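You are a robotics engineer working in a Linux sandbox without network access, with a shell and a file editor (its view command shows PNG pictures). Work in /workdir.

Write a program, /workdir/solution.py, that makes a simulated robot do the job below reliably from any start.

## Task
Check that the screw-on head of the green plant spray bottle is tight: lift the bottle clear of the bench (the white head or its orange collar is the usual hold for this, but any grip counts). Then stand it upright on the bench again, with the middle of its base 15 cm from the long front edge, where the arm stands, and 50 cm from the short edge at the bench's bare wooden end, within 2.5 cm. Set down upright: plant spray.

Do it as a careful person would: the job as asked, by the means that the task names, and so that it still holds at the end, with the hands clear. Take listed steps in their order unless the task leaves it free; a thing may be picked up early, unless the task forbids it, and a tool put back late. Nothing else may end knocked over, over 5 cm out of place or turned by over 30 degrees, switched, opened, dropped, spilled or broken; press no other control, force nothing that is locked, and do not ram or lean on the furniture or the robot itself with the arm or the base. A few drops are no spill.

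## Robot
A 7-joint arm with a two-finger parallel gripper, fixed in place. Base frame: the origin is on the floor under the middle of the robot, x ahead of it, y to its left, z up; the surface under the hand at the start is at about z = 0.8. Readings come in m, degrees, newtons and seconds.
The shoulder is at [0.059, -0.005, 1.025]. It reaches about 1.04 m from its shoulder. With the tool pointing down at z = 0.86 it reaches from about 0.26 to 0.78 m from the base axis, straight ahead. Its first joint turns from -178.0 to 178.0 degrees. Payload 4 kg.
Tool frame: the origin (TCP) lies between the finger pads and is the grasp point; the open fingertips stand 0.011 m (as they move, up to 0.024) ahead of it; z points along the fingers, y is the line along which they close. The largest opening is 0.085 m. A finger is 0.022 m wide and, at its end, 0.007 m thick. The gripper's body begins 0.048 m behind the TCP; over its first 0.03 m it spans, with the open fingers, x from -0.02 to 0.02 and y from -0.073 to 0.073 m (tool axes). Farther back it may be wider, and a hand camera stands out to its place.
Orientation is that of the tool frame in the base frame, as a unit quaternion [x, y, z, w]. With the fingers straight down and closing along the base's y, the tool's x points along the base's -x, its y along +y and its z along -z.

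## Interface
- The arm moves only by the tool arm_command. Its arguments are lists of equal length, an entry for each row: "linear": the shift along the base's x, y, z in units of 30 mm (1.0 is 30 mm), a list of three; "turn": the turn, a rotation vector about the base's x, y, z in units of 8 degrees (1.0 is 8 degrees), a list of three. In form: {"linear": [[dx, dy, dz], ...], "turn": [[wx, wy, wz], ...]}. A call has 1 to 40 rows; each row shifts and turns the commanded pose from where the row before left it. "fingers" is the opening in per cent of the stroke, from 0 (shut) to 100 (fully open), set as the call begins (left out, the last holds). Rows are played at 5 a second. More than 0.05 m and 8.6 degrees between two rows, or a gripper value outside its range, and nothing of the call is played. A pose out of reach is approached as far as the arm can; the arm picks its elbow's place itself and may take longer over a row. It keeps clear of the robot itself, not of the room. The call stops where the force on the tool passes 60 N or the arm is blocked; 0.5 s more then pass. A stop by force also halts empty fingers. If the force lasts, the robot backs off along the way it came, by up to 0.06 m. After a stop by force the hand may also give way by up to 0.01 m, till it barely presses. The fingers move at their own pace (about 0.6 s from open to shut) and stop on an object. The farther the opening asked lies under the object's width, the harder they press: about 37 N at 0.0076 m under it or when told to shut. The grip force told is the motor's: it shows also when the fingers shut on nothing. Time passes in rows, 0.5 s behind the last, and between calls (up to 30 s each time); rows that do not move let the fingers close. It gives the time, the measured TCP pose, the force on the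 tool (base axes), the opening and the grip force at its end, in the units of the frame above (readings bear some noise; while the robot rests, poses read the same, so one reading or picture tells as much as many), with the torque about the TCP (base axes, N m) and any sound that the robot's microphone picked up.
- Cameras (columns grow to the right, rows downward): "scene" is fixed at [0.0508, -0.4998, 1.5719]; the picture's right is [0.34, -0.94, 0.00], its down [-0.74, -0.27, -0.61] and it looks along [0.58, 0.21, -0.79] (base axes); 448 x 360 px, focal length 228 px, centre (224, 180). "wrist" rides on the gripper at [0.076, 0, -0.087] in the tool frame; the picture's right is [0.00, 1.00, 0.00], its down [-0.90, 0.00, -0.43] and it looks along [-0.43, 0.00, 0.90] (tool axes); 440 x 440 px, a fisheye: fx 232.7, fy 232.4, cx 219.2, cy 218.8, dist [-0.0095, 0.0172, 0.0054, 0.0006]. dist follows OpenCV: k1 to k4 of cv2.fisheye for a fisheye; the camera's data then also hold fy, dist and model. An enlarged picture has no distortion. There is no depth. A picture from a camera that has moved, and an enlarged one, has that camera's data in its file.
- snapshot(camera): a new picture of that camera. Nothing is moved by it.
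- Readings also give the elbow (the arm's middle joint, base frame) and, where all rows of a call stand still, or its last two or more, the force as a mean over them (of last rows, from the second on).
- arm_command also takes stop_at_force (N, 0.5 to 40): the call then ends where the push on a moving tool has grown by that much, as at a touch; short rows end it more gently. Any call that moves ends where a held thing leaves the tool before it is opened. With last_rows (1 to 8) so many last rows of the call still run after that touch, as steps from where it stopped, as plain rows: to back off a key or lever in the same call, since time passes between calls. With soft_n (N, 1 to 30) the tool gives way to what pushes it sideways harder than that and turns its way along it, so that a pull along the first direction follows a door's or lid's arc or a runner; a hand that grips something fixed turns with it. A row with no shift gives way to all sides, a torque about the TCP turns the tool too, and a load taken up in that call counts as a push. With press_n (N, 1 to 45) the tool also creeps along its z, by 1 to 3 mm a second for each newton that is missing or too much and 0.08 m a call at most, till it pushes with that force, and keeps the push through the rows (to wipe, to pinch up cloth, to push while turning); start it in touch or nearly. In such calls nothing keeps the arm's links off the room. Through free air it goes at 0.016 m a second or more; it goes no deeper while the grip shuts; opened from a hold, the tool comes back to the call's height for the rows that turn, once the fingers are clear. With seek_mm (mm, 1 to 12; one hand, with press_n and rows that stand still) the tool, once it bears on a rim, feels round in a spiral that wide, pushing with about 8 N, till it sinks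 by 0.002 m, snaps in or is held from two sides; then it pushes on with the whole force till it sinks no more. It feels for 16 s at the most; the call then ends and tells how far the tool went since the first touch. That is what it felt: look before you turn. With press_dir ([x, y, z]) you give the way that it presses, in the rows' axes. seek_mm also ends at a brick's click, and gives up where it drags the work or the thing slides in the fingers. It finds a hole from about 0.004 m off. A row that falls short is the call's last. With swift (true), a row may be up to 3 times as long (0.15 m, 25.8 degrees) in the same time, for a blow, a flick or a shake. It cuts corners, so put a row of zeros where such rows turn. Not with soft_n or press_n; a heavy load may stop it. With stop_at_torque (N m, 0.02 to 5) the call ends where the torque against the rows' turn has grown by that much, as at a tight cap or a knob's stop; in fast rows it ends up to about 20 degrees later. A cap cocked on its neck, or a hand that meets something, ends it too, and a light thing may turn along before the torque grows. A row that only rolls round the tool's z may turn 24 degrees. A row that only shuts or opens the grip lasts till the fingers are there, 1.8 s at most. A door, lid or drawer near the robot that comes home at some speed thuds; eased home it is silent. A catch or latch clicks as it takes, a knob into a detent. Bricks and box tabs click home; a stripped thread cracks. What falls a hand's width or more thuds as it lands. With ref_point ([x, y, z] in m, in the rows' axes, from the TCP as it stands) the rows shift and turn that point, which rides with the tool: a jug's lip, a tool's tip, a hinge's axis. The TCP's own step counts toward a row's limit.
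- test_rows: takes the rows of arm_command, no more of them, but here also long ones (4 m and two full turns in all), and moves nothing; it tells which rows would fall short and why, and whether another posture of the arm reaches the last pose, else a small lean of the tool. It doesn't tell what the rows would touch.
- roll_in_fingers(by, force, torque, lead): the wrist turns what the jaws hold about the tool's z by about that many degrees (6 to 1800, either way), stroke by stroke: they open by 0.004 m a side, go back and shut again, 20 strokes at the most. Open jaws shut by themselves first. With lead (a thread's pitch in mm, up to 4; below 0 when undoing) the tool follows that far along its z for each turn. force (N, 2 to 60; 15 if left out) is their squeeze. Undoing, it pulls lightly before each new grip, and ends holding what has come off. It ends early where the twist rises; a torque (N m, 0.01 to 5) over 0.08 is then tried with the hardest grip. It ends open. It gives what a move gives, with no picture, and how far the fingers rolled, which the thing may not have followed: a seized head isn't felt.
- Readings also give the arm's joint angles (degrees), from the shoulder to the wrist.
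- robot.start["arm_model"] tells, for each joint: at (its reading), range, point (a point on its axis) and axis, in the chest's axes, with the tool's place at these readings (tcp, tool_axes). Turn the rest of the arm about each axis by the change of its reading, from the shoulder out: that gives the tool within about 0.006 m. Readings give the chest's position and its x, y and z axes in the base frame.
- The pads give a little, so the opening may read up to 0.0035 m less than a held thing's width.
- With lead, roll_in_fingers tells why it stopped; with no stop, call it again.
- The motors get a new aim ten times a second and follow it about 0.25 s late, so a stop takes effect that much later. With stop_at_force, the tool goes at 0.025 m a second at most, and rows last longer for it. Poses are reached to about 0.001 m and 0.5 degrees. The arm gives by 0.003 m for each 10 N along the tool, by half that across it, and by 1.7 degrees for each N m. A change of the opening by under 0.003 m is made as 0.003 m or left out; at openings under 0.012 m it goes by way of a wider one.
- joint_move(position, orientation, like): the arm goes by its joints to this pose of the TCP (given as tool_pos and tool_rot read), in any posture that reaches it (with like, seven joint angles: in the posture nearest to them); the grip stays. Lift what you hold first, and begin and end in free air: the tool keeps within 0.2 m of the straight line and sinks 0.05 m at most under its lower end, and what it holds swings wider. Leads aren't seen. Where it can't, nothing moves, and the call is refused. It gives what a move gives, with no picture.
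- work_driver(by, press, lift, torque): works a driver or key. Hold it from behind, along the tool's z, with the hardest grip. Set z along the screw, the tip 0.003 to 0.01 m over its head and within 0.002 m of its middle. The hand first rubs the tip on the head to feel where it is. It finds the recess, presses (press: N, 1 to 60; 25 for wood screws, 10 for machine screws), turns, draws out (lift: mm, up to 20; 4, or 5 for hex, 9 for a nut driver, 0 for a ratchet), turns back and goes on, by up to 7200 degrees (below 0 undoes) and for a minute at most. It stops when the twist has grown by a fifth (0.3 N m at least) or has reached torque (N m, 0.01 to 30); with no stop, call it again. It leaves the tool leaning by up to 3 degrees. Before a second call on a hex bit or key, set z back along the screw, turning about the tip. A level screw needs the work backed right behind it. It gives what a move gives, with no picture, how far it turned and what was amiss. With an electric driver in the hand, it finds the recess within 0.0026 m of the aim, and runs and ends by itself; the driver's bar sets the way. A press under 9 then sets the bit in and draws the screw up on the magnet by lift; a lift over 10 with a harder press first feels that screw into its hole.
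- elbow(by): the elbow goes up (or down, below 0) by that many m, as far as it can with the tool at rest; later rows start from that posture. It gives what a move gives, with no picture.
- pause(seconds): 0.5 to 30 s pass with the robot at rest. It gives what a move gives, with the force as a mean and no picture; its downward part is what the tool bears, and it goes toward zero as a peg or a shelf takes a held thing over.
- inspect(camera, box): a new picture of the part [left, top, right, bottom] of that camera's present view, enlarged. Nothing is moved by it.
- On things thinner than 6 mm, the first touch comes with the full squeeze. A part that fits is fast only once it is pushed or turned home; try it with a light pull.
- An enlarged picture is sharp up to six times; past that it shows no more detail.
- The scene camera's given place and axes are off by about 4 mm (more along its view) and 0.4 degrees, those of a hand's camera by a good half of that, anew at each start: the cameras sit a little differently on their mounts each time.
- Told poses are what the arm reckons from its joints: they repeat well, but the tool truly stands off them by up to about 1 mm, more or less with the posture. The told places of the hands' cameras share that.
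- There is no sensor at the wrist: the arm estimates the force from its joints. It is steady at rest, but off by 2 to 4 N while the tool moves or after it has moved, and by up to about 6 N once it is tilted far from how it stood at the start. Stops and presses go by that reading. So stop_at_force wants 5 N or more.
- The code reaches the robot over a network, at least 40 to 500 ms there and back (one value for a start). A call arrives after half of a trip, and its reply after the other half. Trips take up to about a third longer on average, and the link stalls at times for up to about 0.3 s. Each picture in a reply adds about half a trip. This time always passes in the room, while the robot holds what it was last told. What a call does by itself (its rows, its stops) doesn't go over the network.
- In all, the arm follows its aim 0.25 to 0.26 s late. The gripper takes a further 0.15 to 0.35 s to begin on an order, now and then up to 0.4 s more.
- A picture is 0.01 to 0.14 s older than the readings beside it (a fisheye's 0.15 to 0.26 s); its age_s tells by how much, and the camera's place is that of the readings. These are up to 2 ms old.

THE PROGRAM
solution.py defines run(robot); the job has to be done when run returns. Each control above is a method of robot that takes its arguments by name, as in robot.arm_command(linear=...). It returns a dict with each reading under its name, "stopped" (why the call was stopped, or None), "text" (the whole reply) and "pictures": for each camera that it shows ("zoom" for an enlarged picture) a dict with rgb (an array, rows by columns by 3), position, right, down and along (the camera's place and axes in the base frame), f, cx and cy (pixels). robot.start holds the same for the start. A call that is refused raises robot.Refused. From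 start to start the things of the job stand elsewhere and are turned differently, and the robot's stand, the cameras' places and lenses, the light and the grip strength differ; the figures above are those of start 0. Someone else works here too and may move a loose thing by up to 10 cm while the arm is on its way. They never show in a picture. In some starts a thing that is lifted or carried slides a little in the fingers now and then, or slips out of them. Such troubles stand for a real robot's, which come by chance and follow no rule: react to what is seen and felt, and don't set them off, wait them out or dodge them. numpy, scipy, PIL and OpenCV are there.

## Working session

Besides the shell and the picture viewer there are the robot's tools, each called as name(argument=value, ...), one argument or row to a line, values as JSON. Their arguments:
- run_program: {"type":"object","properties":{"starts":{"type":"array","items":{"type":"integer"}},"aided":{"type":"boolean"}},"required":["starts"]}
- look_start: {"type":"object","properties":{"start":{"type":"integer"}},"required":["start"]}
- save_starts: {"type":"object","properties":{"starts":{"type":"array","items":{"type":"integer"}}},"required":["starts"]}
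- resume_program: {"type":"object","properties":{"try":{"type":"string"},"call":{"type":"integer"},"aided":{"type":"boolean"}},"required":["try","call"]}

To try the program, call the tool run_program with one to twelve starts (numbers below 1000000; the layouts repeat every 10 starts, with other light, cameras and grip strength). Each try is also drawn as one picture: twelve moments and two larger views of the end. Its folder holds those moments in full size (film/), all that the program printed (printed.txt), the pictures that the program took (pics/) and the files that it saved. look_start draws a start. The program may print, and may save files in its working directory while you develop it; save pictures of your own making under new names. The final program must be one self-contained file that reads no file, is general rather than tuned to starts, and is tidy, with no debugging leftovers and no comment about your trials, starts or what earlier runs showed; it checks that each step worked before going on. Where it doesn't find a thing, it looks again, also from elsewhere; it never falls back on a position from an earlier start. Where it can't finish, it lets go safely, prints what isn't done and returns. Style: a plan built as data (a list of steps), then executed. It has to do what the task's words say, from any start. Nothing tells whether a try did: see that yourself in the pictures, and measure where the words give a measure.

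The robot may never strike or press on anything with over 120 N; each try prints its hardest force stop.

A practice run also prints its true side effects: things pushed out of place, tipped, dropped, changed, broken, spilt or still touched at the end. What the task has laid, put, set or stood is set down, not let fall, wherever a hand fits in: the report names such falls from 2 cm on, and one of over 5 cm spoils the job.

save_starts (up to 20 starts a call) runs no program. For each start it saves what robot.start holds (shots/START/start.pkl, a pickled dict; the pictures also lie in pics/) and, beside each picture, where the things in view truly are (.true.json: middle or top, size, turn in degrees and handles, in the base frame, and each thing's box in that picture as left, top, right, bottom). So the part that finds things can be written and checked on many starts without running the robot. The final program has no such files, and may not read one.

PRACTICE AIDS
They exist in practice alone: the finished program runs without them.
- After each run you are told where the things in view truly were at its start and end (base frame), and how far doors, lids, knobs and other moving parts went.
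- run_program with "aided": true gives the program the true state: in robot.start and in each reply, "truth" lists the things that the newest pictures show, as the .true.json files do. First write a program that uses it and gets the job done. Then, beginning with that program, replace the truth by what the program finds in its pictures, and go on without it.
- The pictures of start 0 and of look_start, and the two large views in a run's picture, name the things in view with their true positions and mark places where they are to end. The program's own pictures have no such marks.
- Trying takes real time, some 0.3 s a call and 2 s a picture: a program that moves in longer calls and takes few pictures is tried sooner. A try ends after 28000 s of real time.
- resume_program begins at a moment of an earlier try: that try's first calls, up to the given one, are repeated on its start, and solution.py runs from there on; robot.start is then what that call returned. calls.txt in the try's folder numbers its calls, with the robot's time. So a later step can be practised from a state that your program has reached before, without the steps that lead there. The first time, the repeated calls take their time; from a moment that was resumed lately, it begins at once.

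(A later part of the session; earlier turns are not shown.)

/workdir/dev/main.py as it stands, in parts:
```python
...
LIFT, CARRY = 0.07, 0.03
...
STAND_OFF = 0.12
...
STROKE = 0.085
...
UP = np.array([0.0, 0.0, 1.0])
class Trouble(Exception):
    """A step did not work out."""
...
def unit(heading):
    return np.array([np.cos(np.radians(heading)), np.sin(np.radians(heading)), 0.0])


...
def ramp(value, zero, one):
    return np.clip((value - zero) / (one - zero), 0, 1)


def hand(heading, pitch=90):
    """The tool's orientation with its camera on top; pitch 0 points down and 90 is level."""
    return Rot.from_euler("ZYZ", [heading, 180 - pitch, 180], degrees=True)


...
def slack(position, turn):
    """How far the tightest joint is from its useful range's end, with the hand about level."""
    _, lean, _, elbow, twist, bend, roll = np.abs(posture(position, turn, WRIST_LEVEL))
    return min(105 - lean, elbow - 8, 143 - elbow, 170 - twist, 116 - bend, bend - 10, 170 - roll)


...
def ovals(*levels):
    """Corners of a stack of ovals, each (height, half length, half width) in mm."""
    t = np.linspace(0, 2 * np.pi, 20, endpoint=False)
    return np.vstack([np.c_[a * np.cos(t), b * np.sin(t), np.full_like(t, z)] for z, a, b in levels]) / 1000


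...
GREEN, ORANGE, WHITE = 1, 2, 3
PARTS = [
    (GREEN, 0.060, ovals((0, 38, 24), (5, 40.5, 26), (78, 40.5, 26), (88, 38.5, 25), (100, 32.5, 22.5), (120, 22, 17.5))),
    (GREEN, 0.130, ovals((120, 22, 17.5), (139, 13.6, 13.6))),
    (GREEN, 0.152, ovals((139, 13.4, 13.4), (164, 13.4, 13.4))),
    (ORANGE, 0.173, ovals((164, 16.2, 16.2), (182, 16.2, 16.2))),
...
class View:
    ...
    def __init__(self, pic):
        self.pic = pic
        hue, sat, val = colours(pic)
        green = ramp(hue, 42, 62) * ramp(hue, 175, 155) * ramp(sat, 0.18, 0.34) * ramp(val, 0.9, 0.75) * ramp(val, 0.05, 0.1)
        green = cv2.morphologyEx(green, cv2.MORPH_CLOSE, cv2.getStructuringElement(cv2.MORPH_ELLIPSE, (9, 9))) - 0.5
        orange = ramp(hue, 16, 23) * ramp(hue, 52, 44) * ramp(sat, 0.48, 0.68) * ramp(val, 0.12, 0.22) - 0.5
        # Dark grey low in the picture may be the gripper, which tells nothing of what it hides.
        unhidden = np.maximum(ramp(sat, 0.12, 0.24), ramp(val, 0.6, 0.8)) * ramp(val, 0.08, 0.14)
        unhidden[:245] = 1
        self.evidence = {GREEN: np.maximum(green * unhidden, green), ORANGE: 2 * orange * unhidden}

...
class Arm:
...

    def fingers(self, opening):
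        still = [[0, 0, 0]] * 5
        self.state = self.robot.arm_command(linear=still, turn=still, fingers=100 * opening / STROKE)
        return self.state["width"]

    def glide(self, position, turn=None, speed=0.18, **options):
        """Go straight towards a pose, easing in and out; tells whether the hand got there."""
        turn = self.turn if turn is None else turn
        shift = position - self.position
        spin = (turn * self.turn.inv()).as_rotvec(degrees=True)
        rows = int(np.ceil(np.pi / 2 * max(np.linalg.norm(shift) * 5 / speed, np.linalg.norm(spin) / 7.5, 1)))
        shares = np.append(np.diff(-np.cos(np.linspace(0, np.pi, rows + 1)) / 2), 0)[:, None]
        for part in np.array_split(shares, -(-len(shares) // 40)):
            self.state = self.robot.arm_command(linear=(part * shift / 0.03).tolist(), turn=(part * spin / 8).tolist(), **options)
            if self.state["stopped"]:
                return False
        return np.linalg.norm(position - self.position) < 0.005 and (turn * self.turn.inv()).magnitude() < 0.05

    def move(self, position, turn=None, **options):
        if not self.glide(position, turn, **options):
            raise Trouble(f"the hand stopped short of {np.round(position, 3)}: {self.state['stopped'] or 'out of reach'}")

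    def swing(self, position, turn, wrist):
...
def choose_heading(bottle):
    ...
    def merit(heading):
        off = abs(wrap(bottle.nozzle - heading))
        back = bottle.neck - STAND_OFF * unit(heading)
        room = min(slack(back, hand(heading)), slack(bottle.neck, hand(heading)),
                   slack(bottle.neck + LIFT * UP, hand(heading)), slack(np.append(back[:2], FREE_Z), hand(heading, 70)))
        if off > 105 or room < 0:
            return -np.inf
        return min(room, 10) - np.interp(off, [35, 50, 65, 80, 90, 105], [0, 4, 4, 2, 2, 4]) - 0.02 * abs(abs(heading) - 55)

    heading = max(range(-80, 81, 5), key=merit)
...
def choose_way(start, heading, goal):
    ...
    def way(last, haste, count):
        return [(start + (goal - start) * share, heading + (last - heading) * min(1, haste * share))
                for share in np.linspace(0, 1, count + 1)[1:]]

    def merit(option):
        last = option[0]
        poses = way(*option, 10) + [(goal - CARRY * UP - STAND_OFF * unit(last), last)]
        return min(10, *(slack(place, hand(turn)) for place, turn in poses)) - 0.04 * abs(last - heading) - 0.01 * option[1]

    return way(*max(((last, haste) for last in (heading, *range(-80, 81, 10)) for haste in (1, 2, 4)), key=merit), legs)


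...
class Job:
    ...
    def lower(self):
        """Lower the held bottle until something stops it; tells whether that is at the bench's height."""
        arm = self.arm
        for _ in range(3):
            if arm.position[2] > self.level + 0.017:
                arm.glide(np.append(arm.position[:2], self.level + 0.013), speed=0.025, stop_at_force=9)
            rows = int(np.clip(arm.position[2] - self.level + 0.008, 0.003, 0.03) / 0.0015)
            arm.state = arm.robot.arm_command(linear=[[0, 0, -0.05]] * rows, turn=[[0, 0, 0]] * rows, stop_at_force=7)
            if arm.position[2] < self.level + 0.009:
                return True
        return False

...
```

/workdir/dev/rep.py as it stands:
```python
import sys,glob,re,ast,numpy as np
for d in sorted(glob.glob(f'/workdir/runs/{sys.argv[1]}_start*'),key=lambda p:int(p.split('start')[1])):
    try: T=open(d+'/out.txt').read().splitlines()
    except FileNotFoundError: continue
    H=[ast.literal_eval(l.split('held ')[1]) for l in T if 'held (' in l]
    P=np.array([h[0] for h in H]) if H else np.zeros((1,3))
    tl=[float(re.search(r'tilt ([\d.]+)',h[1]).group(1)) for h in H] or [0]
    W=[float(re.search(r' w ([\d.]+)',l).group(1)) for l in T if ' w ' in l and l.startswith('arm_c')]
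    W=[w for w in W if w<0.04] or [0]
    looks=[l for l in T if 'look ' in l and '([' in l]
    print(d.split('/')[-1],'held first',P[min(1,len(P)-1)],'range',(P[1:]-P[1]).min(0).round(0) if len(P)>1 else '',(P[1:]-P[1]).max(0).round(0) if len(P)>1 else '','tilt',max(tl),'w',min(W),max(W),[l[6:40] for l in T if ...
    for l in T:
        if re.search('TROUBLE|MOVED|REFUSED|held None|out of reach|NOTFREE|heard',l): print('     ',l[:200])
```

run_program(
  starts=[54,37,26,33,60,61,62,65,68,69],
  aided=true,
)

```text
start 54: the program ran to its end; ended at 101 s after 46 calls; force stops 0; side effects: none; picture: runs/018_start54/film.png
truly, at the start (base frame, m): plant spray middle [0.632, -0.292, 0.912], turned -90.0 degrees; bench front top [0.595, -0.34, 0.8], turned -90.0 degrees; plant spray trigger middle [0.632, -0.261, 0.98], turned to -0.0 degrees (shut 0.0, open 20.0)
truly, at the end (base frame, m): plant spray middle [0.611, 0.196, 0.912], turned -55.0 degrees; bench front top [0.595, -0.34, 0.8], turned -90.0 degrees; plant spray trigger middle [0.593, 0.222, 0.98], turned to -0.0 degrees (shut 0.0, open 20.0); flat-nose pliers middle [0.602, 0.352, 0.807], turned -90.0 degrees; pliers handle middle [0.635, 0.361, 0.806], turned to 14.0 degrees (shut 0.0, open 14.0)
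truly, parts that move: plant spray trigger turns from 0 (shut) to 20 (open) degrees: -0 at the start, -0 to -0 on the way, -0 at the end; pliers handle turns from 0 (shut) to 14 (open) degrees: 14 at the start, 14 to 14 on the way, 14 at the end; front clamp screw turns from 0 (shut) to 1440 (open) degrees: 0 at the start, 0 to 0 on the way, 0 at the end; front clamp jaw slides from 0 (shut) to 12 (open) mm: 0 at the start, 0 to 0 on the way, 0 at the end; side clamp screw turns from 0 (shut) to 1440 (open) degrees: 0 at the start, 0 to 0 on the way, 0 at the end; side clamp jaw slides from 0 (shut) to 12 (open) mm: 0 at the start, 0 to 0 on the way, 0 at the end; red mini drawer slides from 0 (shut) to 88 (open) mm: 0 at the start, 0 to 0 on the way, 0 at the end; blue mini drawer slides from 0 (shut) to 88 (open) mm: -0 at the start, -0 to -0 on the way, -0 at the end
The bottle was lifted and stands upright 2 mm from its measured place.

start 37: the program ran to its end; ended at 94 s after 42 calls; force stops 0; side effects: none; picture: runs/018_start37/film.png
truly, at the start (base frame, m): plant spray middle [0.691, 0.079, 0.912], turned -90.0 degrees; bench front top [0.595, -0.24, 0.8], turned -90.0 degrees; plant spray trigger middle [0.691, 0.11, 0.98], turned to -0.0 degrees (shut 0.0, open 20.0)
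truly, at the end (base frame, m): plant spray middle [0.619, 0.311, 0.912], turned -90.0 degrees; bench front top [0.595, -0.24, 0.8], turned -90.0 degrees; plant spray trigger middle [0.619, 0.342, 0.98], turned to -0.0 degrees (shut 0.0, open 20.0)
truly, parts that move: plant spray trigger turns from 0 (shut) to 20 (open) degrees: -0 at the start, -0 to -0 on the way, -0 at the end; pliers handle turns from 0 (shut) to 14 (open) degrees: 14 at the start, 14 to 14 on the way, 14 at the end; front clamp screw turns from 0 (shut) to 1440 (open) degrees: 0 at the start, 0 to 0 on the way, 0 at the end; front clamp jaw slides from 0 (shut) to 12 (open) mm: 0 at the start, 0 to 0 on the way, 0 at the end; side clamp screw turns from 0 (shut) to 1440 (open) degrees: 0 at the start, 0 to 0 on the way, 0 at the end; red mini drawer slides from 0 (shut) to 88 (open) mm: 0 at the start, 0 to 0 on the way, 0 at the end; blue mini drawer slides from 0 (shut) to 88 (open) mm: -0 at the start, -0 to -0 on the way, -0 at the end; green mini drawer slides from 0 (shut) to 88 (open) mm: -0 at the start, -0 to -0 on the way, -0 at the end
The bottle was lifted and stands upright 1 mm from its measured place.

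start 26: the program ran to its end; ended at 96 s after 43 calls; force stops 0; side effects: none; picture: runs/018_start26/film.png
truly, at the start (base frame, m): plant spray middle [0.711, -0.083, 0.912], turned -90.0 degrees; bench front top [0.645, -0.29, 0.8], turned -90.0 degrees; plant spray trigger middle [0.711, -0.052, 0.98], turned to -0.0 degrees (shut 0.0, open 20.0)
truly, at the end (base frame, m): plant spray middle [0.667, 0.253, 0.912], turned -91.0 degrees; bench front top [0.645, -0.29, 0.8], turned -90.0 degrees; plant spray trigger middle [0.667, 0.283, 0.98], turned to -0.0 degrees (shut 0.0, open 20.0); flat-nose pliers middle [0.652, 0.401, 0.807], turned -90.0 degrees; pliers handle middle [0.685, 0.41, 0.806], turned to 14.0 degrees (shut 0.0, open 14.0)
truly, parts that move: plant spray trigger turns from 0 (shut) to 20 (open) degrees: -0 at the start, -0 to -0 on the way, -0 at the end; pliers handle turns from 0 (shut) to 14 (open) degrees: 14 at the start, 14 to 14 on the way, 14 at the end; front clamp screw turns from 0 (shut) to 1440 (open) degrees: 0 at the start, 0 to 0 on the way, 0 at the end; front clamp jaw slides from 0 (shut) to 12 (open) mm: 0 at the start, 0 to 0 on the way, 0 at the end; blue mini drawer slides from 0 (shut) to 88 (open) mm: -0 at the start, -0 to -0 on the way, -0 at the end; red mini drawer slides from 0 (shut) to 88 (open) mm: 0 at the start, 0 to 0 on the way, 0 at the end; green mini drawer slides from 0 (shut) to 88 (open) mm: -0 at the start, -0 to -0 on the way, -0 at the end; pink mini drawer slides from 0 (shut) to 88 (open) mm: -0 at the start, -0 to -0 on the way, -0 at the end
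The bottle was lifted and stands upright 3 mm from its measured place.

start 33: the program ran to its end; ended at 94 s after 46 calls; force stops 0; side effects: none; picture: runs/018_start33/film.png
truly, at the start (base frame, m): plant spray middle [0.617, -0.225, 0.912], turned -90.0 degrees; bench front top [0.545, -0.29, 0.8], turned -90.0 degrees
truly, at the end (base frame, m): plant spray middle [0.566, 0.254, 0.912], turned -45.0 degrees; bench front top [0.545, -0.29, 0.8], turned -90.0 degrees; plant spray trigger middle [0.544, 0.276, 0.98], turned to -0.0 degrees (shut 0.0, open 20.0)
truly, parts that move: pliers handle turns from 0 (shut) to 14 (open) degrees: 14 at the start, 14 to 14 on the way, 14 at the end; front clamp screw turns from 0 (shut) to 1440 (open) degrees: 0 at the start, 0 to 0 on the way, 0 at the end; front clamp jaw slides from 0 (shut) to 12 (open) mm: 0 at the start, 0 to 0 on the way, 0 at the end; plant spray trigger turns from 0 (shut) to 20 (open) degrees: -0 at the start, -0 to -0 on the way, -0 at the end; red mini drawer slides from 0 (shut) to 88 (open) mm: 0 at the start, 0 to 0 on the way, 0 at the end; blue mini drawer slides from 0 (shut) to 88 (open) mm: -0 at the start, -0 to -0 on the way, -0 at the end; green mini drawer slides from 0 (shut) to 88 (open) mm: -0 at the start, -0 to -0 on the way, -0 at the end; pink mini drawer slides from 0 (shut) to 88 (open) mm: -0 at the start, -0 to -0 on the way, -0 at the end
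The bottle was lifted and stands upright 4 mm from its measured place.

start 60: the program ran to its end; ended at 91 s after 48 calls; force stops 0; side effects: none; picture: runs/018_start60/film.png
truly, at the start (base frame, m): plant spray middle [0.586, -0.362, 0.912], turned -90.0 degrees; bench front top [0.545, -0.24, 0.8], turned -90.0 degrees; plant spray trigger middle [0.586, -0.331, 0.98], turned to -0.0 degrees (shut 0.0, open 20.0)
truly, at the end (base frame, m): plant spray middle [0.564, 0.307, 0.912], turned -39.0 degrees; bench front top [0.545, -0.24, 0.8], turned -90.0 degrees; plant spray trigger middle [0.541, 0.326, 0.98], turned to -0.0 degrees (shut 0.0, open 20.0)
truly, parts that move: plant spray trigger turns from 0 (shut) to 20 (open) degrees: -0 at the start, -0 to -0 on the way, -0 at the end; pliers handle turns from 0 (shut) to 14 (open) degrees: 14 at the start, 14 to 14 on the way, 14 at the end; front clamp screw turns from 0 (shut) to 1440 (open) degrees: 0 at the start, 0 to 0 on the way, 0 at the end; front clamp jaw slides from 0 (shut) to 12 (open) mm: 0 at the start, 0 to 0 on the way, 0 at the end; side clamp screw turns from 0 (shut) to 1440 (open) degrees: 0 at the start, 0 to 0 on the way, 0 at the end; red mini drawer slides from 0 (shut) to 88 (open) mm: 0 at the start, 0 to 0 on the way, 0 at the end; blue mini drawer slides from 0 (shut) to 88 (open) mm: -0 at the start, -0 to -0 on the way, -0 at the end; green mini drawer slides from 0 (shut) to 88 (open) mm: -0 at the start, -0 to -0 on the way, -0 at the end
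The bottle was lifted and stands upright 4 mm from its measured place.

start 61: the program ran to its end; ended at 91 s after 46 calls; force stops 0; side effects: none; picture: runs/018_start61/film.png
truly, at the start (base frame, m): plant spray middle [0.549, -0.254, 0.912], turned -90.0 degrees; bench front top [0.595, -0.29, 0.8], turned -90.0 degrees; plant spray trigger middle [0.549, -0.223, 0.98], turned to -0.0 degrees (shut 0.0, open 20.0)
truly, at the end (base frame, m): plant spray middle [0.613, 0.254, 0.912], turned -45.0 degrees; bench front top [0.595, -0.29, 0.8], turned -90.0 degrees; plant spray trigger middle [0.591, 0.275, 0.98], turned to -0.0 degrees (shut 0.0, open 20.0); flat-nose pliers middle [0.602, 0.393, 0.807], turned -90.0 degrees; pliers handle middle [0.635, 0.402, 0.806], turned to 14.0 degrees (shut 0.0, open 14.0)
truly, parts that move: plant spray trigger turns from 0 (shut) to 20 (open) degrees: -0 at the start, -0 to -0 on the way, -0 at the end; pliers handle turns from 0 (shut) to 14 (open) degrees: 14 at the start, 14 to 14 on the way, 14 at the end; front clamp screw turns from 0 (shut) to 1440 (open) degrees: 0 at the start, 0 to 0 on the way, 0 at the end; front clamp jaw slides from 0 (shut) to 12 (open) mm: 0 at the start, 0 to 0 on the way, 0 at the end; side clamp screw turns from 0 (shut) to 1440 (open) degrees: 0 at the start, 0 to 0 on the way, 0 at the end; red mini drawer slides from 0 (shut) to 88 (open) mm: 0 at the start, 0 to 0 on the way, 0 at the end; blue mini drawer slides from 0 (shut) to 88 (open) mm: -0 at the start, -0 to -0 on the way, -0 at the end; green mini drawer slides from 0 (shut) to 88 (open) mm: -0 at the start, -0 to -0 on the way, -0 at the end
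The bottle was lifted and stands upright 2 mm from its measured place.

start 62: the program ran to its end; ended at 82 s after 44 calls; force stops 0; side effects: none; picture: runs/018_start62/film.png
truly, at the start (base frame, m): plant spray middle [0.468, -0.087, 0.912], turned -90.0 degrees; bench front top [0.545, -0.29, 0.8], turned -90.0 degrees; plant spray trigger middle [0.468, -0.056, 0.98], turned to -0.0 degrees (shut 0.0, open 20.0); flat-nose pliers middle [0.552, 0.441, 0.807], turned -90.0 degrees; pliers handle middle [0.585, 0.45, 0.806], turned to 14.0 degrees (shut 0.0, open 14.0); front clamp screw middle [0.708, 0.41, 0.823], turned to 0.0 degrees (shut 0.0, open 1440.0); front clamp jaw middle [0.76, 0.41, 0.821], slid to 0.0 (shut 0.0, open 0.012)
truly, at the end (base frame, m): plant spray middle [0.569, 0.255, 0.912], turned -80.0 degrees; bench front top [0.545, -0.29, 0.8], turned -90.0 degrees; plant spray trigger middle [0.564, 0.285, 0.98], turned to -0.0 degrees (shut 0.0, open 20.0)
truly, parts that move: plant spray trigger turns from 0 (shut) to 20 (open) degrees: -0 at the start, -0 to -0 on the way, -0 at the end; pliers handle turns from 0 (shut) to 14 (open) degrees: 14 at the start, 14 to 14 on the way, 14 at the end; front clamp screw turns from 0 (shut) to 1440 (open) degrees: 0 at the start, 0 to 0 on the way, 0 at the end; front clamp jaw slides from 0 (shut) to 12 (open) mm: 0 at the start, 0 to 0 on the way, 0 at the end; side clamp screw turns from 0 (shut) to 1440 (open) degrees: 0 at the start, 0 to 0 on the way, 0 at the end; red mini drawer slides from 0 (shut) to 88 (open) mm: 0 at the start, 0 to 0 on the way, 0 at the end; blue mini drawer slides from 0 (shut) to 88 (open) mm: -0 at the start, -0 to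 -0 on the way, -0 at the end; green mini drawer slides from 0 (shut) to 88 (open) mm: -0 at the start, -0 to -0 on the way, -0 at the end
The bottle was lifted and stands upright 1 mm from its measured place.

start 65: the program ran to its end; ended at 85 s after 44 calls; force stops 0; side effects: none; picture: runs/018_start65/film.png
truly, at the start (base frame, m): plant spray middle [0.694, -0.131, 0.912], turned -90.0 degrees; bench front top [0.645, -0.29, 0.8], turned -90.0 degrees; plant spray trigger middle [0.694, -0.1, 0.98], turned to -0.0 degrees (shut 0.0, open 20.0)
truly, at the end (base frame, m): plant spray middle [0.67, 0.256, 0.912], turned -91.0 degrees; bench front top [0.645, -0.29, 0.8], turned -90.0 degrees; plant spray trigger middle [0.671, 0.287, 0.98], turned to -0.0 degrees (shut 0.0, open 20.0)
truly, parts that move: plant spray trigger turns from 0 (shut) to 20 (open) degrees: -0 at the start, -0 to -0 on the way, -0 at the end; pliers handle turns from 0 (shut) to 14 (open) degrees: 14 at the start, 14 to 14 on the way, 14 at the end; front clamp screw turns from 0 (shut) to 1440 (open) degrees: 0 at the start, 0 to 0 on the way, 0 at the end; front clamp jaw slides from 0 (shut) to 12 (open) mm: 0 at the start, 0 to 0 on the way, 0 at the end; side clamp screw turns from 0 (shut) to 1440 (open) degrees: 0 at the start, 0 to 0 on the way, 0 at the end; red mini drawer slides from 0 (shut) to 88 (open) mm: 0 at the start, 0 to 0 on the way, 0 at the end; blue mini drawer slides from 0 (shut) to 88 (open) mm: -0 at the start, -0 to -0 on the way, -0 at the end; green mini drawer slides from 0 (shut) to 88 (open) mm: -0 at the start, -0 to -0 on the way, -0 at the end
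The bottle was lifted and stands upright 1 mm from its measured place.

start 68: the program ran to its end; ended at 103 s after 44 calls; force stops 0; side effects: none; picture: runs/018_start68/film.png
truly, at the start (base frame, m): plant spray middle [0.638, -0.178, 0.912], turned -90.0 degrees; bench front top [0.595, -0.29, 0.8], turned -90.0 degrees
truly, at the end (base frame, m): plant spray middle [0.619, 0.255, 0.912], turned -78.0 degrees; bench front top [0.595, -0.29, 0.8], turned -90.0 degrees; plant spray trigger middle [0.612, 0.285, 0.98], turned to -0.0 degrees (shut 0.0, open 20.0)
truly, parts that move: pliers handle turns from 0 (shut) to 14 (open) degrees: 14 at the start, 14 to 14 on the way, 14 at the end; front clamp screw turns from 0 (shut) to 1440 (open) degrees: 0 at the start, 0 to 0 on the way, 0 at the end; front clamp jaw slides from 0 (shut) to 12 (open) mm: 0 at the start, 0 to 0 on the way, 0 at the end; side clamp screw turns from 0 (shut) to 1440 (open) degrees: 0 at the start, 0 to 0 on the way, 0 at the end; plant spray trigger turns from 0 (shut) to 20 (open) degrees: -0 at the start, -0 to -0 on the way, -0 at the end; red mini drawer slides from 0 (shut) to 88 (open) mm: 0 at the start, 0 to 0 on the way, 0 at the end; blue mini drawer slides from 0 (shut) to 88 (open) mm: -0 at the start, -0 to -0 on the way, -0 at the end; green mini drawer slides from 0 (shut) to 88 (open) mm: -0 at the start, -0 to -0 on the way, -0 at the end
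The bottle was lifted and stands upright 3 mm from its measured place.

start 69: the program ran to its end; ended at 90 s after 45 calls; force stops 0; side effects: none; picture: runs/018_start69/film.png
truly, at the start (base frame, m): plant spray middle [0.495, -0.324, 0.912], turned -90.0 degrees; bench front top [0.595, -0.29, 0.8], turned -90.0 degrees
truly, at the end (base frame, m): plant spray middle [0.614, 0.258, 0.912], turned -40.0 degrees; bench front top [0.595, -0.29, 0.8], turned -90.0 degrees; plant spray trigger middle [0.591, 0.278, 0.98], turned to -0.0 degrees (shut 0.0, open 20.0)
truly, parts that move: pliers handle turns from 0 (shut) to 14 (open) degrees: 14 at the start, 14 to 14 on the way, 14 at the end; front clamp screw turns from 0 (shut) to 1440 (open) degrees: 0 at the start, 0 to 0 on the way, 0 at the end; front clamp jaw slides from 0 (shut) to 12 (open) mm: 0 at the start, 0 to 0 on the way, 0 at the end; side clamp screw turns from 0 (shut) to 1440 (open) degrees: 0 at the start, 0 to 0 on the way, 0 at the end; plant spray trigger turns from 0 (shut) to 20 (open) degrees: -0 at the start, -0 to -0 on the way, -0 at the end; red mini drawer slides from 0 (shut) to 88 (open) mm: 0 at the start, 0 to 0 on the way, 0 at the end; blue mini drawer slides from 0 (shut) to 88 (open) mm: -0 at the start, -0 to -0 on the way, -0 at the end; green mini drawer slides from 0 (shut) to 88 (open) mm: -0 at the start, -0 to -0 on the way, -0 at the end
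The bottle was lifted and stands upright 2 mm from its measured place.
```

```bash
cd /workdir && grep PLACE runs/018_*/out.txt; python3 dev/rep.py 018; sed -n 1,14p runs/018_start54/out.txt
```

```text
runs/018_start26/out.txt:PLACE [0.6633 0.2537 0.8   ] [0.6633 0.2537 0.8   ] [0.6633 0.2503 0.8   ]
runs/018_start33/out.txt:PLACE [0.5635 0.2527 0.8   ] [0.5635 0.2527 0.8   ] [0.5635 0.2506 0.8   ]
runs/018_start37/out.txt:PLACE [0.6181 0.3044 0.8   ] [0.6181 0.3044 0.8   ] [0.6181 0.3101 0.8   ]
runs/018_start54/out.txt:PLACE [0.6206 0.1925 0.8   ] [0.6206 0.1925 0.8   ] [0.6206 0.1844 0.8   ]
runs/018_start60/out.txt:PLACE [0.5666 0.3036 0.8   ] [0.5666 0.3036 0.8   ] [0.5666 0.2997 0.8   ]
runs/018_start61/out.txt:PLACE [0.621 0.249 0.8  ] [0.621 0.249 0.8  ] [0.621  0.2465 0.8   ]
runs/018_start62/out.txt:PLACE [0.5679 0.2477 0.8   ] [0.5679 0.2477 0.8   ] [0.5679 0.2463 0.8   ]
runs/018_start65/out.txt:PLACE [0.6714 0.2526 0.8   ] [0.6714 0.2526 0.8   ] [0.6714 0.2508 0.8   ]
runs/018_start68/out.txt:PLACE [0.6202 0.2487 0.8   ] [0.6202 0.2487 0.8   ] [0.6202 0.2463 0.8   ]
runs/018_start69/out.txt:PLACE [0.6213 0.252  0.8   ] [0.6213 0.252  0.8   ] [0.6213 0.2527 0.8   ]
018_start26 held first [-6.6 -5.6 -0.2] range [ 0.  0. -2.] [1. 0. 0.] tilt 0.6 w 0.0276 0.036 ['free 0.0 [ 1.9 -1.6 -4.5] neck [0.'] down ['0.949']
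018_start33 held first [-1.6 -4.1  1.6] range [-0. -0. -0.] [0. 0. 1.] tilt 0.6 w 0.0282 0.0358 ['free 1.1 [ 3.4 -1.7 -1.8] neck [0.'] down ['0.9484']
018_start37 held first [-0.  -1.6 -0.6] range [-1. -1. -1.] [1. 0. 1.] tilt 1.4 w 0.0281 0.036 ['free 0.4 [0.3 0.1 0.1] neck [0.618'] down ['0.9473']
018_start54 held first [-9.4  1.8  0. ] range [-0. -1. -0.] [0. 0. 1.] tilt 1.3 w 0.0275 0.036 ['free 0.5 [-0.4  0.4 -9.9] neck [0.'] down ['0.9481']
018_start60 held first [-3.  -4.3  0.1] range [-3.  0.  0.] [0. 1. 3.] tilt 0.7 w 0.0275 0.0368 ['free 0.3 [ 0.9  1.2 -2. ] neck [0.'] down ['0.9518']
018_start61 held first [-2.6 -0.4 -0.7] range [ 0.  0. -1.] [1. 0. 0.] tilt 1.0 w 0.0282 0.0358 ['free 0.4 [-0.2  1.2 -1.9] neck [0.'] down ['0.9483']
018_start62 held first [-3.  -1.8 -0.1] range [ 0. -0. -1.] [1. 1. 0.] tilt 0.8 w 0.0281 0.0364 ['free 0.8 [ 2.1  1.3 -2.7] neck [0.'] down ['0.9483']
018_start65 held first [-1.1  0.8 -1.4] range [-0. -0. -0.] [0. 0. 0.] tilt 1.4 w 0.0281 0.0365 ['free 0.2 [-0.3  1.3 -2.4] neck [0.'] down ['0.9483']
018_start68 held first [-5.3 -0.7 -0.4] range [-3. -0. -2.] [0. 0. 0.] tilt 1.6 w 0.0276 0.036 ['free 0.2 [ 0.5 -0.  -3.6] neck [0.'] down ['0.9517']
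018_start69 held first [ 1.6  0.1 -0.7] range [-1. -1.  0.] [0. 0. 1.] tilt 0.8 w 0.0279 0.0365 ['free 0.1 [0.4 0.7 1. ] neck [0.621'] down ['0.9481']
== find the bench's corner
arm_c 1.3 [0.4575, -0.0396, 1.16] F [-0.7 -1.9  1.8] w 0.0853 q [46, 30, 94, 74, -31, 106, -142]  
joint 12.3 [0.5498, 0.2695, 1.2203] F [-0.4 -2.2  1.6] w 0.0853 q [13, 22, -1, 56, -28, 86, 59]  
   look 0 ([0.632, -0.292, 0.912], -90.0, 0, [0.8, 1.025]) 
== measure the place
arm_c 16.2 [0.5729, 0.5151, 1.0992] F [ 0.4 -3.8  2.8] w 0.0853 q [38, 30, -1, 72, -24, 37, 35]  
   look 1 ([0.632, -0.292, 0.912], -90.0, 0, [0.8, 1.025]) 
PLACE [0.6206 0.1925 0.8   ] [0.6206 0.1925 0.8   ] [0.6206 0.1844 0.8   ]
== find the bottle
arm_c 18.3 [0.5731, 0.515, 1.1608] F [-1.1  0.3  1. ] w 0.0853 q [40, 29, 1, 63, -21, 47, 30]  
joint 25.2 [0.45, 0.1499, 1.2505] F [-0.6 -0.8  0.1] w 0.0853 q [50, 10, 0, 73, 42, 99, -88]  
   look 2 ([0.632, -0.292, 0.912], -90.0, 0, [0.8, 1.025]) 
== come down in front of it
joint 35.8 [0.5107, -0.3269, 1.16] F [ 0.4 -0.5  2.6] w 0.0853 q [-65, 22, 3, 96, 104, -75, -65]  
```

View /workdir/runs/018_start54/film.png

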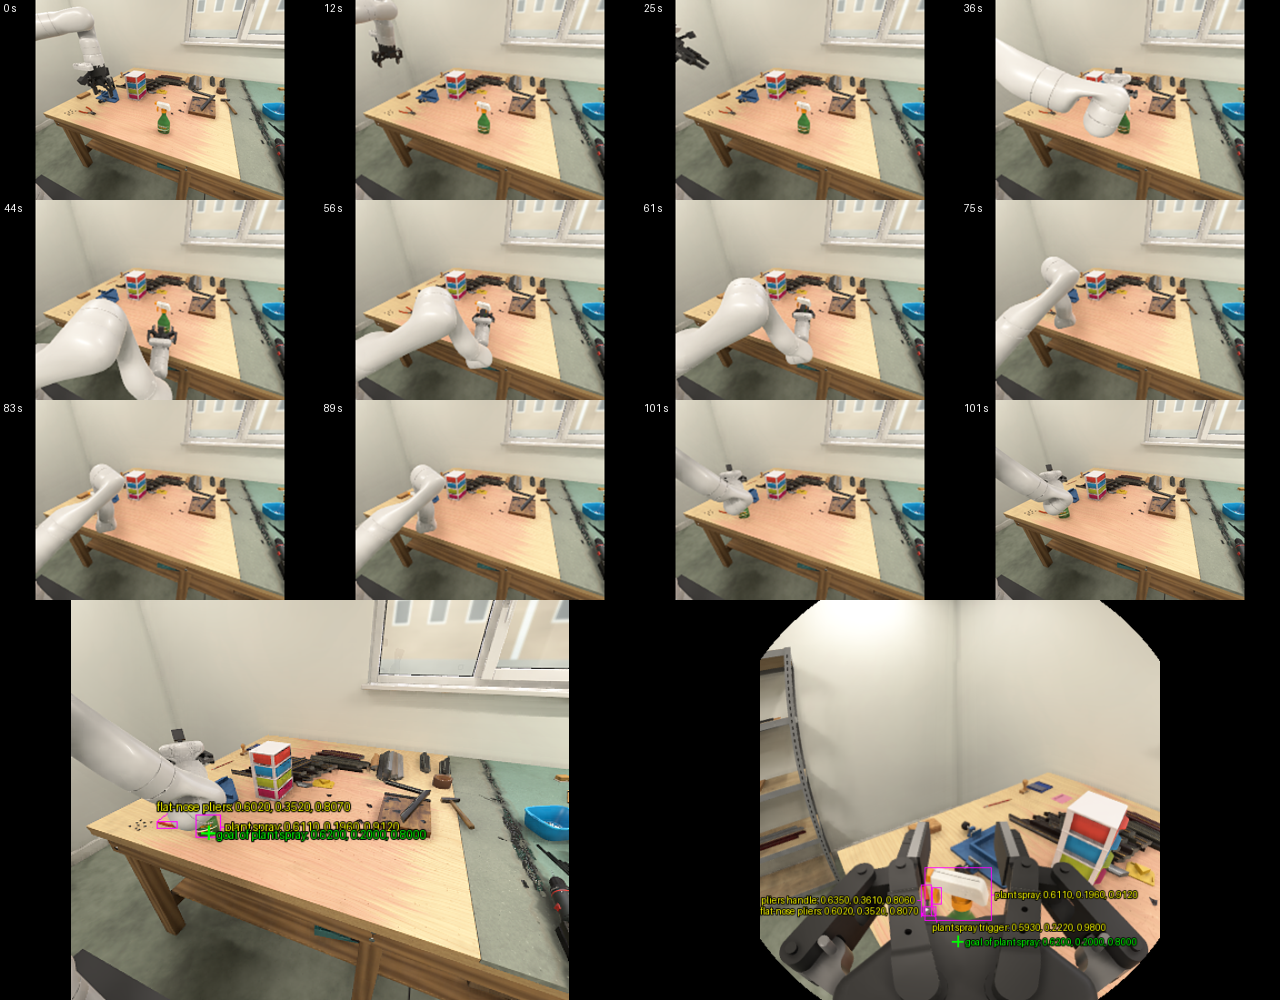

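```bash
cd /workdir && awk 'length>120{print FILENAME": "FNR": "length}' dev/main.py; python3 -m pyflakes dev/main.py 2>&1 | head; python3 - <<'E'
import ast,re
s=open('/workdir/dev/main.py').read()
t=ast.parse(s)
names=set()
for n in ast.walk(t):
    if isinstance(n,(ast.FunctionDef,ast.ClassDef)): names.add(n.name)
for n in t.body:
    if isinstance(n,ast.Assign):
        for x in ast.walk(n.targets[0]):
            if isinstance(x,ast.Name): names.add(x.id)
for n in sorted(names):
    c=len(re.findall(r'\b'+n+r'\b',s))
    if c<2: print('unused',n)
print(len(s.splitlines()))
E
```

```text
dev/main.py: 204: 122
dev/main.py: 254: 125
dev/main.py: 362: 130
dev/main.py: 369: 122
dev/main.py: 405: 124
dev/main.py: 424: 124
python3.13: No module named pyflakes
unused run
700
```

```bash
cd /workdir && cp dev/main.py dev/main_v18.py && python3 - <<'E'
p='/workdir/dev/main.py'
s=open(p).read()
def rep(a,b):
    global s
    assert s.count(a)==1,a
    s=s.replace(a,b)
rep("""    (GREEN, 0.060, ovals((0, 38, 24), (5, 40.5, 26), (78, 40.5, 26), (88, 38.5, 25), (100, 32.5, 22.5), (120, 22, 17.5))),
""","""    (GREEN, 0.060, ovals((0, 38, 24), (5, 40.5, 26), (78, 40.5, 26), (88, 38.5, 25), (100, 32.5, 22.5),
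                         (120, 22, 17.5))),
""")
rep("""        green = ramp(hue, 42, 62) * ramp(hue, 175, 155) * ramp(sat, 0.18, 0.34) * ramp(val, 0.9, 0.75) * ramp(val, 0.05, 0.1)
""","""        green = ramp(hue, 42, 62) * ramp(hue, 175, 155) * ramp(sat, 0.18, 0.34)
        green = green * ramp(val, 0.9, 0.75) * ramp(val, 0.05, 0.1)
""")
rep("""    def glide(self, position, turn=None, speed=0.18, **options):
""","""    def play(self, shifts, spins, **options):
        \"\"\"Play rows of shifts in m and turns in degrees; tells whether they ran to their end.\"\"\"
        self.state = self.robot.arm_command(linear=(shifts / 0.03).tolist(), turn=(spins / 8).tolist(), **options)
        return not self.state["stopped"]

    def fingers(self, opening):
        self.play(np.zeros((5, 3)), np.zeros((5, 3)), fingers=100 * opening / STROKE)

    def glide(self, position, turn=None, speed=0.18, **options):
""")
rep("""    def fingers(self, opening):
        still = [[0, 0, 0]] * 5
        self.state = self.robot.arm_command(linear=still, turn=still, fingers=100 * opening / STROKE)
        return self.state["width"]

""","")
rep("""            self.state = self.robot.arm_command(linear=(part * shift / 0.03).tolist(), turn=(part * spin / 8).tolist(), **options)
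            if self.state["stopped"]:
                return False
""","""            if not self.play(part * shift, part * spin, **options):
                return False
""")
rep("""            raise Trouble(f"the hand stopped short of {np.round(position, 3)}: {self.state['stopped'] or 'out of reach'}")
""","""            raise Trouble(f"the hand stopped short: {self.state['stopped'] or 'out of reach'}")
""")
rep("""        return min(room, 10) - np.interp(off, [35, 50, 65, 80, 90, 105], [0, 4, 4, 2, 2, 4]) - 0.02 * abs(abs(heading) - 55)
""","""        near_trigger = np.interp(off, [35, 50, 65, 80, 90, 105], [0, 4, 4, 2, 2, 4])
        return min(room, 10) - near_trigger - 0.02 * abs(abs(heading) - 55)
""")
rep("""        last = option[0]
        poses = way(*option, 10) + [(goal - CARRY * UP - STAND_OFF * unit(last), last)]
        return min(10, *(slack(place, hand(turn)) for place, turn in poses)) - 0.04 * abs(last - heading) - 0.01 * option[1]

    return way(*max(((last, haste) for last in (heading, *range(-80, 81, 10)) for haste in (1, 2, 4)), key=merit), legs)
""","""        last, haste = option
        poses = way(last, haste, 10) + [(goal - CARRY * UP - STAND_OFF * unit(last), last)]
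        room = min(slack(place, hand(turn)) for place, turn in poses)
        return min(room, 10) - 0.04 * abs(last - heading) - 0.01 * haste

    options = [(last, haste) for last in (heading, *range(-80, 81, 10)) for haste in (1, 2, 4)]
    return way(*max(options, key=merit), legs)
""")
rep("""            arm.state = arm.robot.arm_command(linear=[[0, 0, -0.05]] * rows, turn=[[0, 0, 0]] * rows, stop_at_force=7)
""","""            arm.play(np.tile(-0.0015 * UP, (rows, 1)), np.zeros((rows, 3)), stop_at_force=7)
""")
open(p,'w').write(s)
E
awk 'length>120{print FILENAME": "FNR": "length}' dev/main.py; grep -n "fingers(" dev/main.py dev/fault.py; sed -n 325,385p dev/main.py; cp dev/main.py solution.py; python3 -c "import solution"
```

```text
dev/main.py:356:    def fingers(self, opening):
dev/main.py:520:        arm.fingers(self.opening)
dev/main.py:545:                arm.fingers(self.opening)
dev/main.py:547:            arm.fingers(0)
dev/main.py:618:        arm.fingers(0.036 if self.on_neck() else 0.043)
dev/main.py:620:        arm.fingers(self.opening)
dev/main.py:626:        self.arm.fingers(0)
dev/main.py:641:            arm.fingers(self.opening)
dev/fault.py:27:                j.arm.robot.arm_command(linear=z, turn=z, fingers=50); j.arm.fingers(0)


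# ---------------------------------------------------------------- moving

class Arm:
    """The robot's controls, with its last reading."""

    def __init__(self, robot):
        self.robot = robot
        self.state = robot.start

    @property
    def position(self):
        return np.array(self.state["tool_pos"])

    @property
    def turn(self):
        return Rot.from_quat(self.state["tool_rot"])

    @property
    def heading(self):
        return heading_of(self.turn.apply([0, 1, 0])) + 90

    def picture(self):
        return self.robot.snapshot(camera="wrist")["pictures"]["wrist"]

    def play(self, shifts, spins, **options):
        """Play rows of shifts in m and turns in degrees; tells whether they ran to their end."""
        self.state = self.robot.arm_command(linear=(shifts / 0.03).tolist(), turn=(spins / 8).tolist(), **options)
        return not self.state["stopped"]

    def fingers(self, opening):
        self.play(np.zeros((5, 3)), np.zeros((5, 3)), fingers=100 * opening / STROKE)

    def glide(self, position, turn=None, speed=0.18, **options):
        """Go straight towards a pose, easing in and out; tells whether the hand got there."""
        turn = self.turn if turn is None else turn
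        shift = position - self.position
        spin = (turn * self.turn.inv()).as_rotvec(degrees=True)
        rows = int(np.ceil(np.pi / 2 * max(np.linalg.norm(shift) * 5 / speed, np.linalg.norm(spin) / 7.5, 1)))
        shares = np.append(np.diff(-np.cos(np.linspace(0, np.pi, rows + 1)) / 2), 0)[:, None]
        for part in np.array_split(shares, -(-len(shares) // 40)):
            if not self.play(part * shift, part * spin, **options):
                return False
        return np.linalg.norm(position - self.position) < 0.005 and (turn * self.turn.inv()).magnitude() < 0.05

    def move(self, position, turn=None, **options):
        if not self.glide(position, turn, **options):
            raise Trouble(f"the hand stopped short: {self.state['stopped'] or 'out of reach'}")

    def swing(self, position, turn, wrist):
        """Go by the joints, elbow up, through free air; tells whether the robot found a way."""
        try:
            self.state = self.robot.joint_move(position=list(position), orientation=turn.as_quat().tolist(),
                                               like=posture(position, turn, wrist).tolist())
        except self.robot.Refused:
            return False
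        return np.linalg.norm(position - self.position) < 0.01

    def travel(self, position, heading, pitch, wrist):
        """Swing to a pose high over the bench, by way of the gate pose if need be."""
```

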